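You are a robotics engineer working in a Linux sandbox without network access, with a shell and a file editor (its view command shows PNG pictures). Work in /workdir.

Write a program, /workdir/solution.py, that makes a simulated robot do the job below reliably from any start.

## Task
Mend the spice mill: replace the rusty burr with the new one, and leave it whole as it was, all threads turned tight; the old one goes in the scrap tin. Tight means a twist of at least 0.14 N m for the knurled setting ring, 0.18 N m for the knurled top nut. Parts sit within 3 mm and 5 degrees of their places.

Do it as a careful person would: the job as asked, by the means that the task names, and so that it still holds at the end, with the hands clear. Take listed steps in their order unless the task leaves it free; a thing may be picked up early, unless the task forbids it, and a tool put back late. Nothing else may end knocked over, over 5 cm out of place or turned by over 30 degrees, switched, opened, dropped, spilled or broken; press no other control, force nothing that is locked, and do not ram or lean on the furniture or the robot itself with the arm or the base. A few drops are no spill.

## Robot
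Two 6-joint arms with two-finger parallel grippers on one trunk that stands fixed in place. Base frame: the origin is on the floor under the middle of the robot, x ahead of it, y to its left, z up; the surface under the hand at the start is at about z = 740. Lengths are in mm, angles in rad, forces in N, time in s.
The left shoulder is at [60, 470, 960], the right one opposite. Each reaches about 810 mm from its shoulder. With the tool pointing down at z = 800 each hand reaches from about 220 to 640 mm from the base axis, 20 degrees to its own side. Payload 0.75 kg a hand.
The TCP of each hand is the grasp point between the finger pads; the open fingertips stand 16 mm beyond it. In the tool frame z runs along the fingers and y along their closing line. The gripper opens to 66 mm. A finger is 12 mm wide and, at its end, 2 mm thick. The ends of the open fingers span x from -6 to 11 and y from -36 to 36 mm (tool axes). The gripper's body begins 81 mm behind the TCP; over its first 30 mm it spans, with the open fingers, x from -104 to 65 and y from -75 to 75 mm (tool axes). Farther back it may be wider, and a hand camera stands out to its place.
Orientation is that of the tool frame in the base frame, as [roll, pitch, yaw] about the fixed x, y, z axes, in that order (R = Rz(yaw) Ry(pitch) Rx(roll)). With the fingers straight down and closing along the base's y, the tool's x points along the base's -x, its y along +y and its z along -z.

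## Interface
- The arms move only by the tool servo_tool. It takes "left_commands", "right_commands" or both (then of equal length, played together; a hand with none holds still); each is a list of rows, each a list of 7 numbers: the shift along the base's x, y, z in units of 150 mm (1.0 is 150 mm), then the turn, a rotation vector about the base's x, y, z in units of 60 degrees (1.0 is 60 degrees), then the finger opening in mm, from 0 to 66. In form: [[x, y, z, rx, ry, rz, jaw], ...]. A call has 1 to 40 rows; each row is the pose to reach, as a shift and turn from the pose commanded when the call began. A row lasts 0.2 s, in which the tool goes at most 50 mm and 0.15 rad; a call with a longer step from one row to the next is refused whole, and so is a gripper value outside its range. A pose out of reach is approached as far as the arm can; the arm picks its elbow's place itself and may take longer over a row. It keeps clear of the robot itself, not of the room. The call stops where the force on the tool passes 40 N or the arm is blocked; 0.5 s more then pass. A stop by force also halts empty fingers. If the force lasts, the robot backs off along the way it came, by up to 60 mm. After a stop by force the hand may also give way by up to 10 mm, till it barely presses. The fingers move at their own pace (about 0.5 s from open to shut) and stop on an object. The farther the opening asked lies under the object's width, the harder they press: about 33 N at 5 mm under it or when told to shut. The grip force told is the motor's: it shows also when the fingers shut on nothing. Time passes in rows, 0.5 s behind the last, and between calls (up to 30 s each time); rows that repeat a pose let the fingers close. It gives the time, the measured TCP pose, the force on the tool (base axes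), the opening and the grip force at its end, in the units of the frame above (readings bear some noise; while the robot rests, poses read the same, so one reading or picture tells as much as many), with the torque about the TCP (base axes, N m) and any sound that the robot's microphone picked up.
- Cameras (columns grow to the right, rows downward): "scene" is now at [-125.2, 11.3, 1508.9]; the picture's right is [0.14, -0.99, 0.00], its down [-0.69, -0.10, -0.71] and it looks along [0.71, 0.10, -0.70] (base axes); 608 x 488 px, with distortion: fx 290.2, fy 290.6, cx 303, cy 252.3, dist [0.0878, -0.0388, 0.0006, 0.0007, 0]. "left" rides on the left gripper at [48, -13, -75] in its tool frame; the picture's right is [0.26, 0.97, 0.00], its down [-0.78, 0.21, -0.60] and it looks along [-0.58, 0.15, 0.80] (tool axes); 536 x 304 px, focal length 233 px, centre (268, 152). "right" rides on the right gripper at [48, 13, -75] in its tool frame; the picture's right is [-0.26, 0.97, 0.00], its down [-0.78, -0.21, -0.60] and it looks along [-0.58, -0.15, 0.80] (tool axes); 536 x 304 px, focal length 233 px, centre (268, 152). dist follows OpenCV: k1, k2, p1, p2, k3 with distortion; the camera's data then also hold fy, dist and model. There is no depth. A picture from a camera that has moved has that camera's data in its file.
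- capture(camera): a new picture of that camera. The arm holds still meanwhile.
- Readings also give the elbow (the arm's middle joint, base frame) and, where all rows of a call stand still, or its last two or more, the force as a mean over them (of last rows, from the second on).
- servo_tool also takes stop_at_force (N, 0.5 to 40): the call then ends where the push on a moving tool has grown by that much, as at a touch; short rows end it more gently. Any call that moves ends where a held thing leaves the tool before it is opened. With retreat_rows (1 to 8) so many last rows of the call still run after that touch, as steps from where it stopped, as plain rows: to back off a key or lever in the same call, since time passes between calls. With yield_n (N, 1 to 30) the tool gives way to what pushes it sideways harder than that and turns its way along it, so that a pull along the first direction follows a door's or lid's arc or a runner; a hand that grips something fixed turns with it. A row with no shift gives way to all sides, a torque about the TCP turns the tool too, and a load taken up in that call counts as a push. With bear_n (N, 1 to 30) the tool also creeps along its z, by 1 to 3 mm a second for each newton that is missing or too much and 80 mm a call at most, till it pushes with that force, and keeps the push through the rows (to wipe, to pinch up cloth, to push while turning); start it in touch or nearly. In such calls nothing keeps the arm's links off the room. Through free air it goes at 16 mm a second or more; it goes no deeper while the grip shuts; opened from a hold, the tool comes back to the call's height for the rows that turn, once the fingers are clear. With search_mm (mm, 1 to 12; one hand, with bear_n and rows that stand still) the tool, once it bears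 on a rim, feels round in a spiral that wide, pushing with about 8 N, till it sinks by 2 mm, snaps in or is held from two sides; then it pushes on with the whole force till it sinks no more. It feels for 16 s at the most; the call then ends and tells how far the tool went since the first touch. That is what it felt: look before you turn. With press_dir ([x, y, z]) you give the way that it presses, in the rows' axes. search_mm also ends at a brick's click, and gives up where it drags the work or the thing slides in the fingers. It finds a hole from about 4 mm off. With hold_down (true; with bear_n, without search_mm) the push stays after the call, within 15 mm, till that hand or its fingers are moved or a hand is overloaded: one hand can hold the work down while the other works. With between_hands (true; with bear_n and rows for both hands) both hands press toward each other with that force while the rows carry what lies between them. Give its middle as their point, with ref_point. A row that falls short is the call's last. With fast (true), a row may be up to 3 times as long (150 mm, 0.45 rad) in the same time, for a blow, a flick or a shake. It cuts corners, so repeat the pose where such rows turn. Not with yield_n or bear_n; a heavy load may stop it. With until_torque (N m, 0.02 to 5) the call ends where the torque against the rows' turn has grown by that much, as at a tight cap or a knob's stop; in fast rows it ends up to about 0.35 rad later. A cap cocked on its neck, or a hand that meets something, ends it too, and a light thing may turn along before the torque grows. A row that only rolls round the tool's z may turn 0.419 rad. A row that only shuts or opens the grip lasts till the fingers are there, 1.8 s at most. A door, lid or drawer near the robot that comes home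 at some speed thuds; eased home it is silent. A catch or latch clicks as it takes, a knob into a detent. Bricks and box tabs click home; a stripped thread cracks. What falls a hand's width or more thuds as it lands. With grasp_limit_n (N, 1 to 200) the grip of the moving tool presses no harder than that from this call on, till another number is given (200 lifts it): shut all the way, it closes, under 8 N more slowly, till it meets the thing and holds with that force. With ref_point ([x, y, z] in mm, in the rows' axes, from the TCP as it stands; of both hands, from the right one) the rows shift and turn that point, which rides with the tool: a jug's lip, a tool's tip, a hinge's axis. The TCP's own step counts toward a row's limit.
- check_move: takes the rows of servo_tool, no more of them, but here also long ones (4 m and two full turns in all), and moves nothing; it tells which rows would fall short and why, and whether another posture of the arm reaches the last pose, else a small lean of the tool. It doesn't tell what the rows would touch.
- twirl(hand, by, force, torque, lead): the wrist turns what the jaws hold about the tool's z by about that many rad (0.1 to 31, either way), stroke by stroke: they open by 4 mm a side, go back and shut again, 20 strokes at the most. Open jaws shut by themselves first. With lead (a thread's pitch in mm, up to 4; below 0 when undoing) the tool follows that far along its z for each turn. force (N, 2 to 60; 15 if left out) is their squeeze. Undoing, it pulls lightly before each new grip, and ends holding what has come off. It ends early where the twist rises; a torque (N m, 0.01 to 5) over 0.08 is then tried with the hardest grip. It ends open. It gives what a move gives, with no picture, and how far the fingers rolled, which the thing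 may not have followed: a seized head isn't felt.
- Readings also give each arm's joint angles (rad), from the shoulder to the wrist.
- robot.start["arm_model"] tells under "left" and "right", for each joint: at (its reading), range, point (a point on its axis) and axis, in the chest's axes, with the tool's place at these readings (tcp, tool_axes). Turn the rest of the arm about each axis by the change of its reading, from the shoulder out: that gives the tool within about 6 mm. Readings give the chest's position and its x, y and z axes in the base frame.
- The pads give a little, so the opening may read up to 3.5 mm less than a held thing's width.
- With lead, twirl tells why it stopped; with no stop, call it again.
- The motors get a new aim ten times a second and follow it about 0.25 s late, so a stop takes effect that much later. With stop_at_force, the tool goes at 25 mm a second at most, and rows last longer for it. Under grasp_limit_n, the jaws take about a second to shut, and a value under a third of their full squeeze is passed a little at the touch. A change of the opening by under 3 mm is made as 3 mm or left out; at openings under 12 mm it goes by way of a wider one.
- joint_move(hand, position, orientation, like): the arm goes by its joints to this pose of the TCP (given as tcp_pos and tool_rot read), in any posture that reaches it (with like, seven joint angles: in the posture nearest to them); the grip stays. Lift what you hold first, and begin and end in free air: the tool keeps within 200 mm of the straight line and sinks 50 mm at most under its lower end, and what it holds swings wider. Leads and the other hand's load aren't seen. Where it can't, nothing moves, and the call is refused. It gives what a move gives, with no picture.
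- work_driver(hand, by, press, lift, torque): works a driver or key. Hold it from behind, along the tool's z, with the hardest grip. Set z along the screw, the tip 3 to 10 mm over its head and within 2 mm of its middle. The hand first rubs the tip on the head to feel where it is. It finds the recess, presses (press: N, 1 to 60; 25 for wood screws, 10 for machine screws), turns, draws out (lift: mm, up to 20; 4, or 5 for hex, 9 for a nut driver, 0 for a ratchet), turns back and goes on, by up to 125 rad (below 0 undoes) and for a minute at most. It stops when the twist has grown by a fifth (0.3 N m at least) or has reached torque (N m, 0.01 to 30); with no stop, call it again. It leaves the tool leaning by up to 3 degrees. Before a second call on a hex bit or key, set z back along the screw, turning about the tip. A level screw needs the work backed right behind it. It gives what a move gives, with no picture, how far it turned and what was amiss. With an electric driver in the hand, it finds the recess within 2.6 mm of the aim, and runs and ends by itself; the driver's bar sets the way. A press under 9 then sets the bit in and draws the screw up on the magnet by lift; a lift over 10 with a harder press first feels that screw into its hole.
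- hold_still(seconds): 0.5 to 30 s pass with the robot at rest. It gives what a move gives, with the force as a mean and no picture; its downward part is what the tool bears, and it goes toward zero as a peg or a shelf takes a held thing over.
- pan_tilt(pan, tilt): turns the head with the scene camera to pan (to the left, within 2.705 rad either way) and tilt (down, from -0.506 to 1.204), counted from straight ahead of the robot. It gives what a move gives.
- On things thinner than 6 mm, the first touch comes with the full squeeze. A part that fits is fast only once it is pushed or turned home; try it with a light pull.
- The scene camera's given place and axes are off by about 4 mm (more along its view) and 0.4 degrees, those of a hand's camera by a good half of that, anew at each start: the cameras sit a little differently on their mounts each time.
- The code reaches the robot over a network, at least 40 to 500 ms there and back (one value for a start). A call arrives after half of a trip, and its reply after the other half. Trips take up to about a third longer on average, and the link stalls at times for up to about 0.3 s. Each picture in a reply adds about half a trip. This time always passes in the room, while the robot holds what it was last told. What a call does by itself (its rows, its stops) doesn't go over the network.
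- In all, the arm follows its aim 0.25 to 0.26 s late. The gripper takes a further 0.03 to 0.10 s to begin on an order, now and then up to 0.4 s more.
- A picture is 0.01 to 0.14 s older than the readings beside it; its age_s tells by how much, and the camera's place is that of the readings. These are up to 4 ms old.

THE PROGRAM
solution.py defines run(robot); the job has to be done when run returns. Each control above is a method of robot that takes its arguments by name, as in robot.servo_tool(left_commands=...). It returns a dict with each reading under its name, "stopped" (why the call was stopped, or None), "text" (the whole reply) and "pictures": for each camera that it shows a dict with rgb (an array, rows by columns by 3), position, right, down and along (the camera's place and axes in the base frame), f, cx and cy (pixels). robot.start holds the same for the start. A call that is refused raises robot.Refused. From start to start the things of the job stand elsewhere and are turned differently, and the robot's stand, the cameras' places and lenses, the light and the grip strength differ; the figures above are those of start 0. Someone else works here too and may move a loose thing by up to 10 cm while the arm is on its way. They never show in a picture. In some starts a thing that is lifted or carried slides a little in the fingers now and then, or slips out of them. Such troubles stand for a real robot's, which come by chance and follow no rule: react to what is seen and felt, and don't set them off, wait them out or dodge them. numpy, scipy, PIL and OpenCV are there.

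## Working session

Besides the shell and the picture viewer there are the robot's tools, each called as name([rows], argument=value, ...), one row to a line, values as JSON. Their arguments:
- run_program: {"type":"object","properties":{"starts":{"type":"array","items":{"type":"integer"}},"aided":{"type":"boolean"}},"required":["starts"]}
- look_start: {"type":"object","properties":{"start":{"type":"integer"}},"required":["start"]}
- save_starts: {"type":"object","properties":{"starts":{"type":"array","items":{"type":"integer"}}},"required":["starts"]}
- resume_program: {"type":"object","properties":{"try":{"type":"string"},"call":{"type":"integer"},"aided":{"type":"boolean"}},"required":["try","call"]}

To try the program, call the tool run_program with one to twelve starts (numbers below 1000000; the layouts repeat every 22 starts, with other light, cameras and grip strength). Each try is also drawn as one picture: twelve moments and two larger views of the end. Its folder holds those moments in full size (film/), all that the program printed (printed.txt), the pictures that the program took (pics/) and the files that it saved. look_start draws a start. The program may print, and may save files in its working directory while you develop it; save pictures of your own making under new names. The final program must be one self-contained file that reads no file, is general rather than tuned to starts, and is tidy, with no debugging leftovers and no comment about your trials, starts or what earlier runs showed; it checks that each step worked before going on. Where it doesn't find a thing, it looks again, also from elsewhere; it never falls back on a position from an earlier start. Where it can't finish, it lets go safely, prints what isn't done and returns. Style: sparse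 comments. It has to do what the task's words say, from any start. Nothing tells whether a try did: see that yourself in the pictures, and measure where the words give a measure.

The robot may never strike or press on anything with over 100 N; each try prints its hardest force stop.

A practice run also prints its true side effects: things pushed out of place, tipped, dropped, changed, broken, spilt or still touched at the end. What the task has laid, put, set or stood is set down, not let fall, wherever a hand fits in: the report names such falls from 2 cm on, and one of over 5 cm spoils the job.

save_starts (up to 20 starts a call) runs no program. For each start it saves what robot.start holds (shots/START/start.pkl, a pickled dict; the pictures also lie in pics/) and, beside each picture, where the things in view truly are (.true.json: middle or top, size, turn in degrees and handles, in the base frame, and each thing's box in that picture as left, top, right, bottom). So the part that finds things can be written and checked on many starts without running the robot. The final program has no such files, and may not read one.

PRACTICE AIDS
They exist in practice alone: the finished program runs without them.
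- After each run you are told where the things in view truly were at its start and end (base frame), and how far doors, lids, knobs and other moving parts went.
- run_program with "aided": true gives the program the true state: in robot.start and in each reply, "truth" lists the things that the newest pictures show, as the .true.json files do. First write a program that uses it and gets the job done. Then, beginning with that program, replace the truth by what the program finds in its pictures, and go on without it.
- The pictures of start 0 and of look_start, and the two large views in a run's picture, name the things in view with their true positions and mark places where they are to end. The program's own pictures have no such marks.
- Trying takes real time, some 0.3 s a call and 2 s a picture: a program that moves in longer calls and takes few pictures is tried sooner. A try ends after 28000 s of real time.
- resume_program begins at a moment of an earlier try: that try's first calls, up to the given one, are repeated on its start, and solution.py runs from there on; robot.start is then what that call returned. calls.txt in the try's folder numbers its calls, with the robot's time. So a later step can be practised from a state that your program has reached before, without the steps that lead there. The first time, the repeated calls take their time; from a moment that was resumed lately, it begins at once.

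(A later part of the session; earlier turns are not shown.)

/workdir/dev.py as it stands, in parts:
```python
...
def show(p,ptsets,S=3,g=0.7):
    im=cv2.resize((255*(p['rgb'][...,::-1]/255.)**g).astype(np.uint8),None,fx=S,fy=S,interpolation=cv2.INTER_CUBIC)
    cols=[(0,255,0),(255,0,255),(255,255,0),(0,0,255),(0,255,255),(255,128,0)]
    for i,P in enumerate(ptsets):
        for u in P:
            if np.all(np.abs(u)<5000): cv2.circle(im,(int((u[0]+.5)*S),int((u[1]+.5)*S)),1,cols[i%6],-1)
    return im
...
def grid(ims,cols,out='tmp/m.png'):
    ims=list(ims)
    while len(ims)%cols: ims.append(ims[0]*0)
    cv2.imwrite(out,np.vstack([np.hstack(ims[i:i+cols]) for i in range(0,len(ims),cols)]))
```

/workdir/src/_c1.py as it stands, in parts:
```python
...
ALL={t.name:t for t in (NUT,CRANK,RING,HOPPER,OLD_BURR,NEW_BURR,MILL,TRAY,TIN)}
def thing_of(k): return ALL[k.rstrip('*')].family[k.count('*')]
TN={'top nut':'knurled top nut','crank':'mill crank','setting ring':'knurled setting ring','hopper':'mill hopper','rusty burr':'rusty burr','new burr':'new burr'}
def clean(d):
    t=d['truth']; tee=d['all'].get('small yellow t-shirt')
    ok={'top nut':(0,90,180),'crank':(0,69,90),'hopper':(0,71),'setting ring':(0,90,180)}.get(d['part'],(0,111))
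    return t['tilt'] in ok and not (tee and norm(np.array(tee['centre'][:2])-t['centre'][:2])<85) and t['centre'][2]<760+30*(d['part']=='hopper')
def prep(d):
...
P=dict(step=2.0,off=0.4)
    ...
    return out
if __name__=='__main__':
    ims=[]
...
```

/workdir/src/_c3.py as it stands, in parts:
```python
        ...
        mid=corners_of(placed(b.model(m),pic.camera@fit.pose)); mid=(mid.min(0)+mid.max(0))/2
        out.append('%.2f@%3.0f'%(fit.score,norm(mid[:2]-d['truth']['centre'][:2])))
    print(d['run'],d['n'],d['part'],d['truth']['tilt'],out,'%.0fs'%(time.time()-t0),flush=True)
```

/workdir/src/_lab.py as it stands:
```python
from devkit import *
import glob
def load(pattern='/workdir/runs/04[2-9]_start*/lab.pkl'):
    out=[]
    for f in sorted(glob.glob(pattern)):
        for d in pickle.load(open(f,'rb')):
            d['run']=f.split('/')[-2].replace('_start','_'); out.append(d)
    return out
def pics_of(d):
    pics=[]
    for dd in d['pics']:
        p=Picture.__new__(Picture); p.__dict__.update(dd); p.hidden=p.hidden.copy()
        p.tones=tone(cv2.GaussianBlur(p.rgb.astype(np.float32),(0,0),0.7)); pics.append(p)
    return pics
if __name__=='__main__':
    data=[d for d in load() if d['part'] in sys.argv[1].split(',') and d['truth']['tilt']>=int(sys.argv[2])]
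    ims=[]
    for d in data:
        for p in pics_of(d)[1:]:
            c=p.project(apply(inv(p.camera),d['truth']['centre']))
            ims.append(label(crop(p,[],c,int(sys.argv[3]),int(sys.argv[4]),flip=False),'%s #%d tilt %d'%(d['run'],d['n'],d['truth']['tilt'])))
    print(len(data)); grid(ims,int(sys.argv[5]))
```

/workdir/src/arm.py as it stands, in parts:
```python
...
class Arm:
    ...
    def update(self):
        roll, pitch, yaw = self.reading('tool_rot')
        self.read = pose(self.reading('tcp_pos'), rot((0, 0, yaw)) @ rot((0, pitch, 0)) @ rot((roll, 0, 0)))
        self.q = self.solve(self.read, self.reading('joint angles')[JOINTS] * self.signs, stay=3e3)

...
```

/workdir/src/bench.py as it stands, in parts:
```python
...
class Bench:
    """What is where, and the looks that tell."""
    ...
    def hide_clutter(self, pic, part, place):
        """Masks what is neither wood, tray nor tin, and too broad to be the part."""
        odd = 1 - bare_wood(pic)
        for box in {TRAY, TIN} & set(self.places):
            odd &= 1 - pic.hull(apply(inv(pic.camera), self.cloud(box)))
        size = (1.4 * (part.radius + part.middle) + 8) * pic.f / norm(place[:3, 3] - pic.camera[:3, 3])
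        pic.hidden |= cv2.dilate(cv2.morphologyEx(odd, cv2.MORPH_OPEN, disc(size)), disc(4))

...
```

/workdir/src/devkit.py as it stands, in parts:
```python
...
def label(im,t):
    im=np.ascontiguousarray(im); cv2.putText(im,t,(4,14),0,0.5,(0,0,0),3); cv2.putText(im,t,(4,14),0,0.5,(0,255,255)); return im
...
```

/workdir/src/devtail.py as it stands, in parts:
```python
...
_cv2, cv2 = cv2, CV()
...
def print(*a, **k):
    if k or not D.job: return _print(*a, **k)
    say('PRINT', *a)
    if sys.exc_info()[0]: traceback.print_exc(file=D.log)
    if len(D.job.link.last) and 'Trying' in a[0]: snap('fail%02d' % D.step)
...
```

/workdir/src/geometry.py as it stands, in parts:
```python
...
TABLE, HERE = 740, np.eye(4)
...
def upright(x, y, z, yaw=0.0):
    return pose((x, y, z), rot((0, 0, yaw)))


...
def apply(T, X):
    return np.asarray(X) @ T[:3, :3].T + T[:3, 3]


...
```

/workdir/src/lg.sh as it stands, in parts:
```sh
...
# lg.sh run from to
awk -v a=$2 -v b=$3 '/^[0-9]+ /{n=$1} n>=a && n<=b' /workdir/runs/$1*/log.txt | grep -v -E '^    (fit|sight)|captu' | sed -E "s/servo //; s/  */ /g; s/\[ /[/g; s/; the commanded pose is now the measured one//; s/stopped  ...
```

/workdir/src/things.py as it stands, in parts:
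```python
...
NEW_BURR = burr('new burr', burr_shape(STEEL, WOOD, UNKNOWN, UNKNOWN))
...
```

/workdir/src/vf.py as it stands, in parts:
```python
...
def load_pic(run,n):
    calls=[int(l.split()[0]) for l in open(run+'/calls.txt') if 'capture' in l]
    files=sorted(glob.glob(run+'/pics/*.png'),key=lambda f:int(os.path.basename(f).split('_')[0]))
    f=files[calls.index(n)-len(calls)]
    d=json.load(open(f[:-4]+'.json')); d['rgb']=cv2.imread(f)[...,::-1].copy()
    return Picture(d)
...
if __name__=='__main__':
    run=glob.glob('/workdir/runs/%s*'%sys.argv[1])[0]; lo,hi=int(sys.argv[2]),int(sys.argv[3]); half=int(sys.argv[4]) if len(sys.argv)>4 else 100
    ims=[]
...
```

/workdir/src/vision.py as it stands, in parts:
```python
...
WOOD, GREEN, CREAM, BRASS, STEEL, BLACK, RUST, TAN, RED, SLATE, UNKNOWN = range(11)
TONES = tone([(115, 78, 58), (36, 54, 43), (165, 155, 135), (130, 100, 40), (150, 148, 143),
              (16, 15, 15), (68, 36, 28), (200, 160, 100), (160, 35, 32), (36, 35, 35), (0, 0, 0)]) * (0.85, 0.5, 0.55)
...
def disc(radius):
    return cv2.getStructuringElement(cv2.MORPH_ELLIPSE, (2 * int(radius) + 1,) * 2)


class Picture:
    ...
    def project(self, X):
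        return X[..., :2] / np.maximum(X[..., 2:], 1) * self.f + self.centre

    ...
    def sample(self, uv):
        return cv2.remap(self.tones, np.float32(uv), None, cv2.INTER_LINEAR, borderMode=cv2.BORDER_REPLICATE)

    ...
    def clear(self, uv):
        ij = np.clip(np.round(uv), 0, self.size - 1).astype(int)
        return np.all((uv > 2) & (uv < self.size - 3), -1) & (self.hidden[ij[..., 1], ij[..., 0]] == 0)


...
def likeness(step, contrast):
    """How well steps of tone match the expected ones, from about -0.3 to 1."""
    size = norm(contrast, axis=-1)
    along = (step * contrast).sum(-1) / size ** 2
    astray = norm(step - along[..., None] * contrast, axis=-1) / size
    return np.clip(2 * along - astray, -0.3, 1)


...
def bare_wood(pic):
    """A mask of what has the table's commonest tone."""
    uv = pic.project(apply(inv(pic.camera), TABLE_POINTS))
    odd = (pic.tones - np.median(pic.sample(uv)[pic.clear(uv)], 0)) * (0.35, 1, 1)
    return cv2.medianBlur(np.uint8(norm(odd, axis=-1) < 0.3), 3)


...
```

```bash
cd /workdir/src; cat > _c4.py <<'EOF'
from _c1 import *
from bench import Bench
ims=[]
for d in load():
    if d['n'] not in map(int,sys.argv[1:]): continue
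    part=ALL[d['part']]; pic=prep(d)[0]
    b=Bench.__new__(Bench); b.mounted={}; b.link=type('L',(),{'arms':[]}); b.places={thing_of(k):T for k,T in d['places'].items() if k in ('mill','tray','scrap tin')}
    b.places[NEW_BURR]=upright(2000,0,740)
    b.hide_clutter(pic,part,d['place'])
    im=pic.rgb.copy(); im[pic.hidden>0]=im[pic.hidden>0]//2+np.uint8((0,0,100))
    c=pic.project(apply(inv(pic.camera),d['truth']['centre']))
    ims.append(label(show(im,[[c]],S=1),str(d['n']))); 
    im=pic.rgb.copy(); im[bare_wood(pic)>0]//=4; ims.append(show(im,S=1))
grid(ims,4)
EOF
python _c4.py 626 664 983 1011 1153 767 525 443
```

```text
(no output)
```

View /workdir/tmp/m.png

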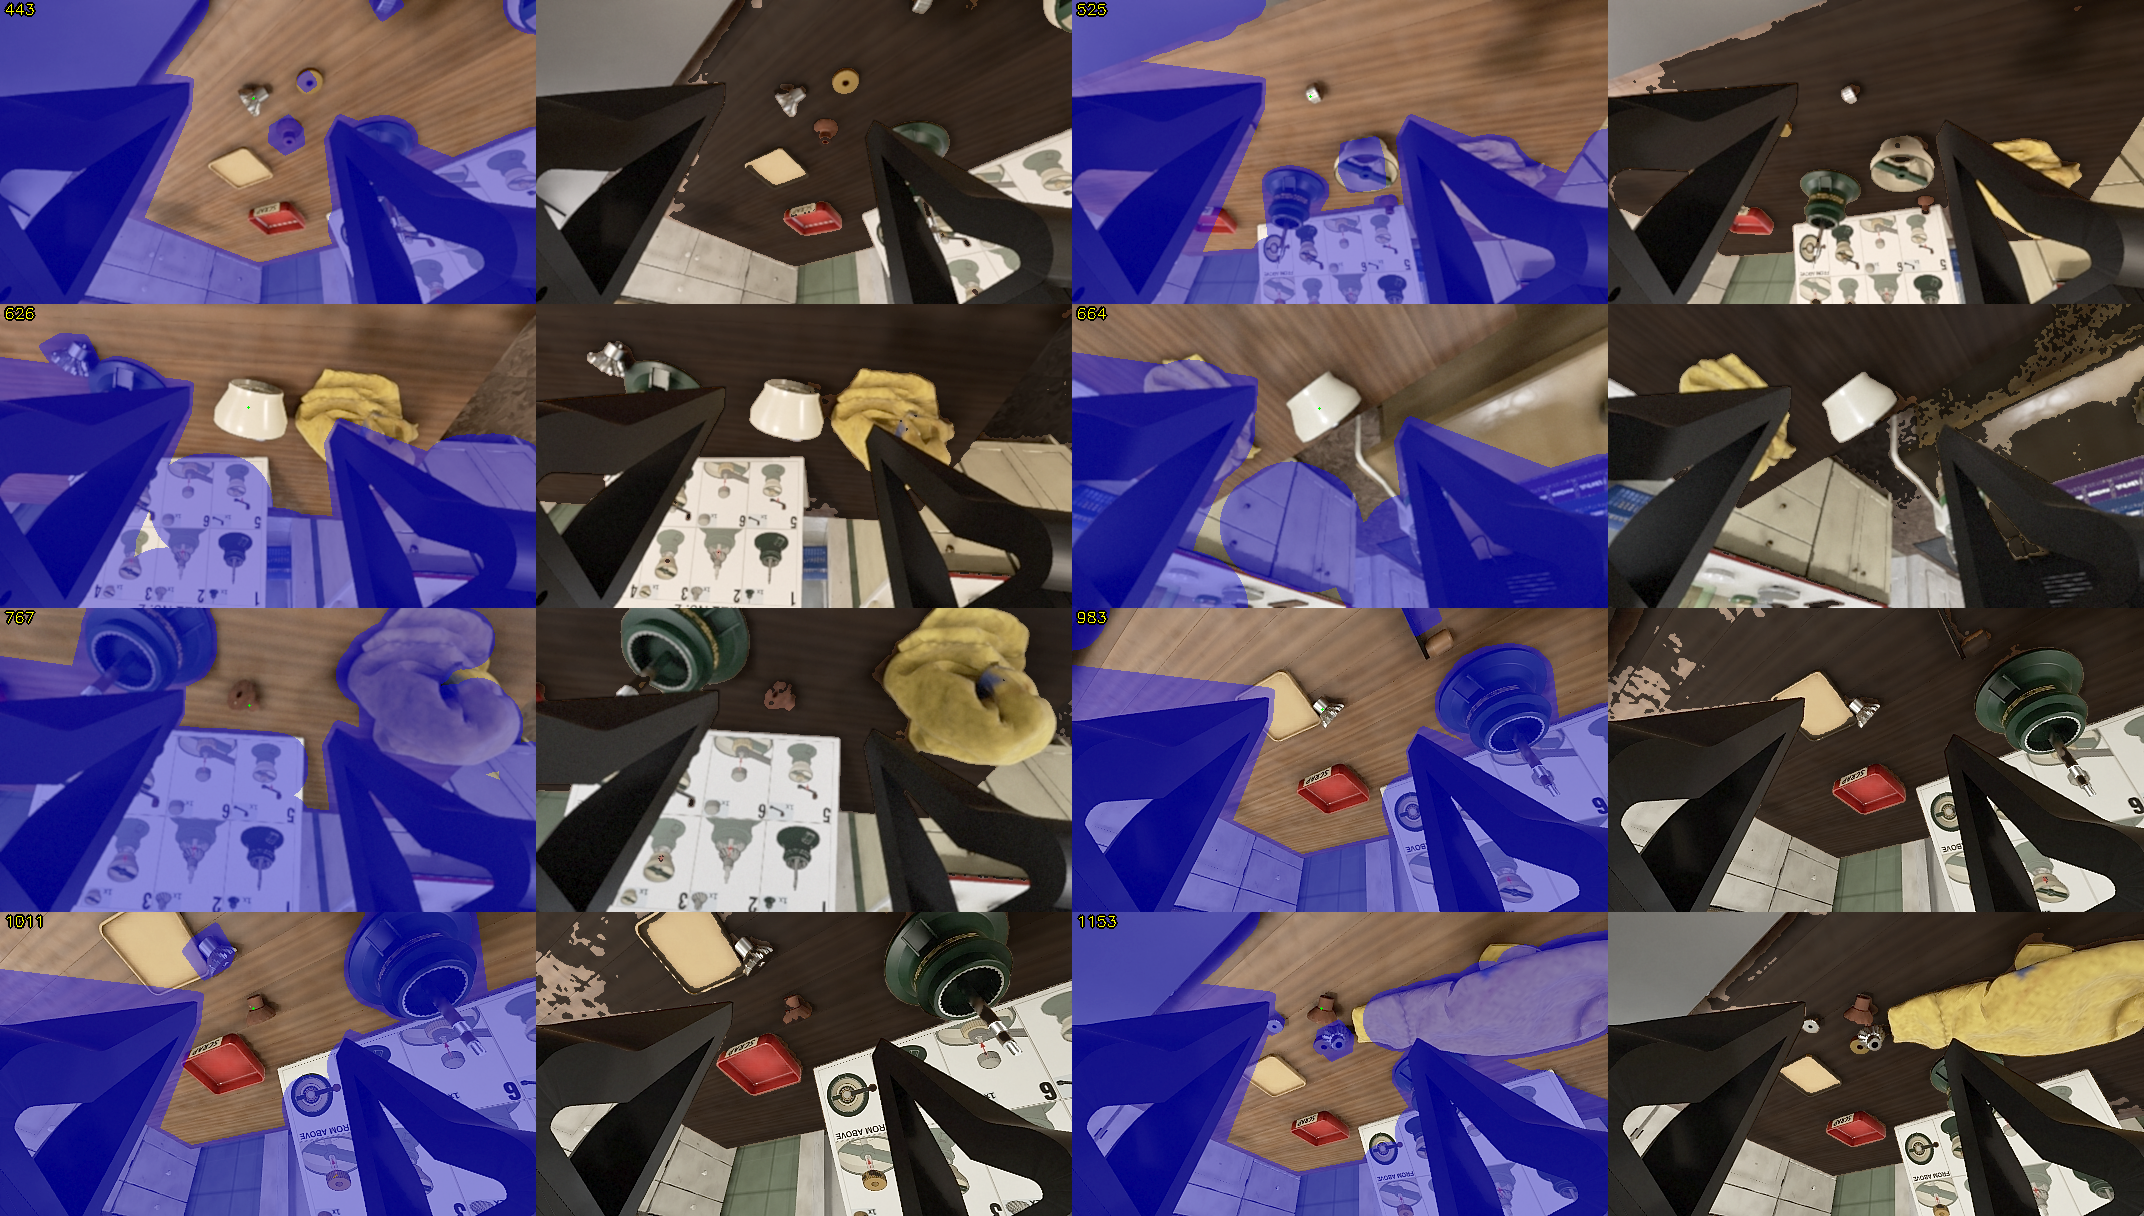

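```bash
cd /workdir/src; cat > _c5.py <<'EOF'
from _c1 import *
from vf import load_pic
COL={'top nut':(STEEL,250),'new burr':(STEEL,350),'rusty burr':(RUST,700),'setting ring':(BRASS,500),'crank':(BLACK,600),'hopper':(CREAM,4000)}
def patches(pic,part,centre,reach):
    colour,area=COL[part.name]
    grid=centre*(1,1,0)+np.dstack([*np.mgrid[-reach:reach:3,-reach:reach:3].astype(float)]+[np.full((len(range(-reach,reach,3)),)*2,TABLE+part.height/2)])
    uv=pic.project(apply(inv(pic.camera),grid))
    wood=bare_wood(pic); ground=np.median(pic.tones[wood>0],0)
    odd=(1-cv2.remap(wood,np.float32(uv),None,cv2.INTER_NEAREST))*pic.clear(uv)
    alike=np.float32(odd*(likeness(pic.sample(uv)-ground,TONES[colour]-TONES[WOOD])>0.3))
    R=(part.radius+4)/3
    inner=cv2.filter2D(alike,-1,np.float32(disc(R)))
    ring=np.float32(disc(R+6))-np.pad(disc(R+2),4)
    outer=cv2.filter2D(np.float32(odd),-1,ring/ring.sum())
    score=cv2.GaussianBlur(np.tanh(inner*9/area)-P['w']*outer,(0,0),R/3)-P['d']*norm((grid-centre)[...,:2],axis=-1)
    out=[]
    for _ in range(4):
        i=np.unravel_index(score.argmax(),score.shape); out.append((score[i],grid[i])); score[norm(grid-grid[i],axis=-1)<part.radius+20]=-9
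    return out
P.update(w=1.5,d=0.0005)
if __name__=='__main__':
  rng=np.random.default_rng(1)
  for d in sorted(load(),key=lambda d:(d['part'],d['truth']['tilt'])):
    if not clean(d) or (d['part']=='setting ring' and d['n']>600): continue
    part=ALL[d['part']]
    run='/workdir/runs/'+d['run'].replace('_','_start'); L=[l.split() for l in open(run+'/log.txt') if "'scene'" in l]; n=max(int(l[0]) for l in L if int(l[0])<d['n'])
    sp=load_pic(run,n); e=dict(d,pics=[d['pics'][0],sp.__dict__]); s=''
    for pic,reach in zip(prep(e),(240,510)):
        c=d['place'][:3,3]+np.r_[rng.uniform(-90,90,2),0]
        s+=' | '+' '.join('%.2f@%3.0f'%(sc,norm(p[:2]-d['truth']['centre'][:2])) for sc,p in patches(pic,part,c,reach))
    print('%s %4d %-12s %3d'%(d['run'],d['n'],d['part'],d['truth']['tilt']),s)
EOF
python _c5.py
```

```text
042_44  410 crank          0  | 0.79@ 31 0.74@205 0.70@318 0.58@277 | 0.83@ 33 0.56@285 0.55@449 0.49@466
042_46  580 crank          0  | 0.90@ 13 0.45@ 86 0.42@ 59 0.14@ 81 | 0.89@ 10 0.65@493 0.41@ 63 0.39@525
042_46  752 crank          0  | 0.89@ 12 0.51@ 65 0.39@ 82 0.37@263 | 0.89@ 10 0.50@419 0.43@462 0.42@ 62
042_44  794 crank         69  | 0.83@ 26 0.78@204 0.71@233 0.52@304 | 0.72@ 30 0.70@275 0.47@503 0.46@344
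042_46  411 crank         69  | 0.84@ 16 0.41@ 71 0.40@ 77 0.22@ 63 | 0.90@ 18 0.60@468 0.33@480 0.31@ 88
042_44  557 crank         90  | 0.83@ 30 0.53@197 0.39@ 71 0.37@ 88 | 0.87@ 33 0.58@315 0.54@457 0.49@483
042_44  688 crank         90  | 0.85@ 15 0.77@196 0.59@273 0.48@267 | 0.93@ 18 0.73@190 0.52@270 0.50@404
042_44  902 crank         90  | 0.82@  5 0.36@ 77 0.29@ 67 0.08@ 70 | 0.82@ 14 0.65@423 0.39@351 0.35@ 84
042_46  927 crank         90  | 0.91@  4 0.74@283 0.51@ 75 0.41@ 69 | 0.82@ 10 0.54@589 0.34@525 0.34@573
042_30  499 hopper         0  | 0.25@ 27 0.01@148 0.01@185 -0.04@151 | 0.51@394 0.28@  2 0.18@204 0.03@ 75
042_46  522 hopper         0  | 0.09@365 0.07@223 -0.00@ 22 -0.10@150 | 0.16@325 0.02@ 42 -0.02@301 -0.04@ 50
042_46  693 hopper         0  | 0.28@184 0.27@230 0.16@ 42 0.10@170 | 0.12@ 32 0.11@528 0.06@440 -0.04@546
042_30  626 hopper        71  | 0.33@ 29 0.29@172 0.26@208 -0.01@152 | 0.34@ 20 0.23@412 0.09@168 0.08@157
042_44  664 hopper        71  | 0.40@ 18 0.17@243 0.11@183 0.08@358 | 0.24@ 22 0.02@394 -0.04@ 51 -0.07@140
042_46  864 hopper        71  | 0.42@218 0.37@ 15 0.34@224 0.16@193 | 0.26@  8 0.19@ 74 0.16@584 0.09@479
042_44  739 new burr       0  | 0.80@146 0.67@ 20 0.59@127 0.52@204 | 0.78@ 20 0.46@108 0.43@640 0.40@101
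042_44  846 new burr       0  | 0.80@ 17 0.77@139 0.46@104 0.45@ 76 | 0.85@ 17 0.44@113 0.40@100 0.38@ 70
042_46  465 new burr       0  | 0.86@  8 0.71@173 0.70@302 0.62@370 | 0.91@  5 0.46@363 0.40@154 0.38@238
042_46  636 new burr       0  | 0.87@  7 0.63@320 0.57@338 0.54@128 | 0.89@  2 0.47@129 0.44@161 0.43@207
042_30  443 new burr     111  | 0.88@  3 0.47@133 0.41@115 0.38@175 | 0.91@ 10 0.45@402 0.40@175 0.39@118
042_44  467 new burr     111  | 0.77@131 0.69@ 13 0.46@ 91 0.45@ 78 | 0.52@ 13 0.48@ 91 0.46@115 0.40@ 73
042_44  611 new burr     111  | 0.77@ 14 0.62@245 0.59@115 0.39@135 | 0.90@  5 0.41@136 0.40@153 0.36@218
042_44  955 new burr     111  | 0.77@ 12 0.42@ 80 0.41@100 0.39@125 | 0.68@ 11 0.40@ 80 0.39@116 0.38@ 91
042_46  807 new burr     111  | 0.77@  4 0.68@160 0.51@ 91 0.45@113 | 0.92@  9 0.43@ 88 0.41@173 0.37@183
042_46  983 new burr     111  | 0.64@ 77 0.63@231 0.61@ 16 0.58@ 84 | 0.76@ 22 0.42@ 74 0.42@125 0.39@ 98
042_30  470 rusty burr     0  | 0.59@ 24 0.22@132 0.16@124 -0.02@256 | 0.58@ 25 0.33@606 0.24@453 0.23@637
042_30  598 rusty burr     0  | 0.84@ 13 0.37@134 0.28@262 0.09@156 | 0.76@ 13 0.44@574 0.29@270 0.13@576
042_44  493 rusty burr     0  | 0.80@ 18 0.47@156 0.47@174 0.27@268 | 0.75@ 19 0.45@636 0.43@335 0.33@613
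042_44  981 rusty burr     0  | 0.83@ 18 0.67@231 0.40@282 0.22@ 75 | 0.70@ 14 0.46@291 0.45@161 0.39@405
042_44 1081 rusty burr     0  | 0.88@ 16 0.52@208 0.50@226 0.18@183 | 0.86@ 20 0.51@269 0.46@337 0.35@477
042_46  492 rusty burr     0  | 0.85@ 11 0.50@264 0.35@263 0.16@114 | 0.80@  9 0.50@266 0.46@600 0.44@553
042_46  663 rusty burr     0  | 0.82@ 10 0.38@135 -0.00@ 34 -0.02@ 48 | 0.63@  9 0.55@250 0.34@433 0.28@504
042_44  637 rusty burr   111  | 0.84@ 22 0.44@213 0.22@232 0.18@210 | 0.84@ 16 0.47@429 0.22@224 0.19@229
042_44  767 rusty burr   111  | 0.83@ 14 0.17@123 0.02@165 0.01@ 46 | 0.84@ 20 0.55@311 0.45@431 0.38@409
042_46  833 rusty burr   111  | 0.83@  9 0.75@289 -0.02@ 38 -0.03@ 42 | 0.86@  9 0.29@553 0.29@275 0.26@542
042_46 1011 rusty burr   111  | 0.83@  9 0.24@ 65 0.14@219 0.13@184 | 0.77@  7 0.33@513 0.32@506 0.30@ 69
042_46 1153 rusty burr   111  | 0.78@  2 0.64@307 0.26@129 0.04@ 42 | 0.63@  5 0.23@515 0.19@302 0.17@558
042_30  416 setting ring   0  | 0.83@  5 -0.01@ 75 -0.02@ 74 -0.02@109 | 0.83@  7 0.04@352 0.00@417 -0.00@ 95
042_30  553 setting ring   0  | 0.84@  4 0.28@338 -0.00@ 77 -0.02@107 | 0.81@  4 0.05@333 0.02@413 -0.01@ 72
042_44  439 setting ring   0  | 0.85@ 11 -0.01@ 76 -0.02@ 79 -0.03@ 79 | 0.82@  6 0.09@299 0.04@379 0.01@336
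042_44  584 setting ring   0  | 0.83@  7 0.13@322 -0.00@ 87 -0.02@121 | 0.85@  6 0.11@319 0.04@393 -0.01@ 66
042_46  438 setting ring   0  | 0.80@  2 0.21@100 0.17@145 0.07@117 | 0.79@  7 0.20@101 0.15@177 0.07@138
042_46  384 top nut        0  | 0.82@  6 0.53@186 0.02@158 -0.00@101 | 0.87@  7 0.52@277 0.41@514 0.40@274
042_30  366 top nut       90  | 0.87@  2 0.64@114 0.56@127 0.43@216 | 0.79@ 12 0.41@235 0.24@295 0.21@368
042_30  525 top nut       90  | 0.80@  2 0.62@118 0.55@186 0.46@132 | 0.83@ 10 0.54@241 0.49@203 0.32@166
042_44  382 top nut       90  | 0.88@  2 0.64@270 0.40@198 0.35@272 | 0.81@  3 0.49@208 0.40@240 0.35@176
042_46  891 top nut       90  | 0.14@120 0.09@ 97 0.01@232 -0.00@ 91 | 0.41@346 0.31@364 0.30@282 0.27@439
042_46  551 top nut      180  | 0.86@  8 0.59@174 0.36@305 0.36@ 94 | 0.90@ 11 0.30@ 71 0.28@ 84 0.27@155
```

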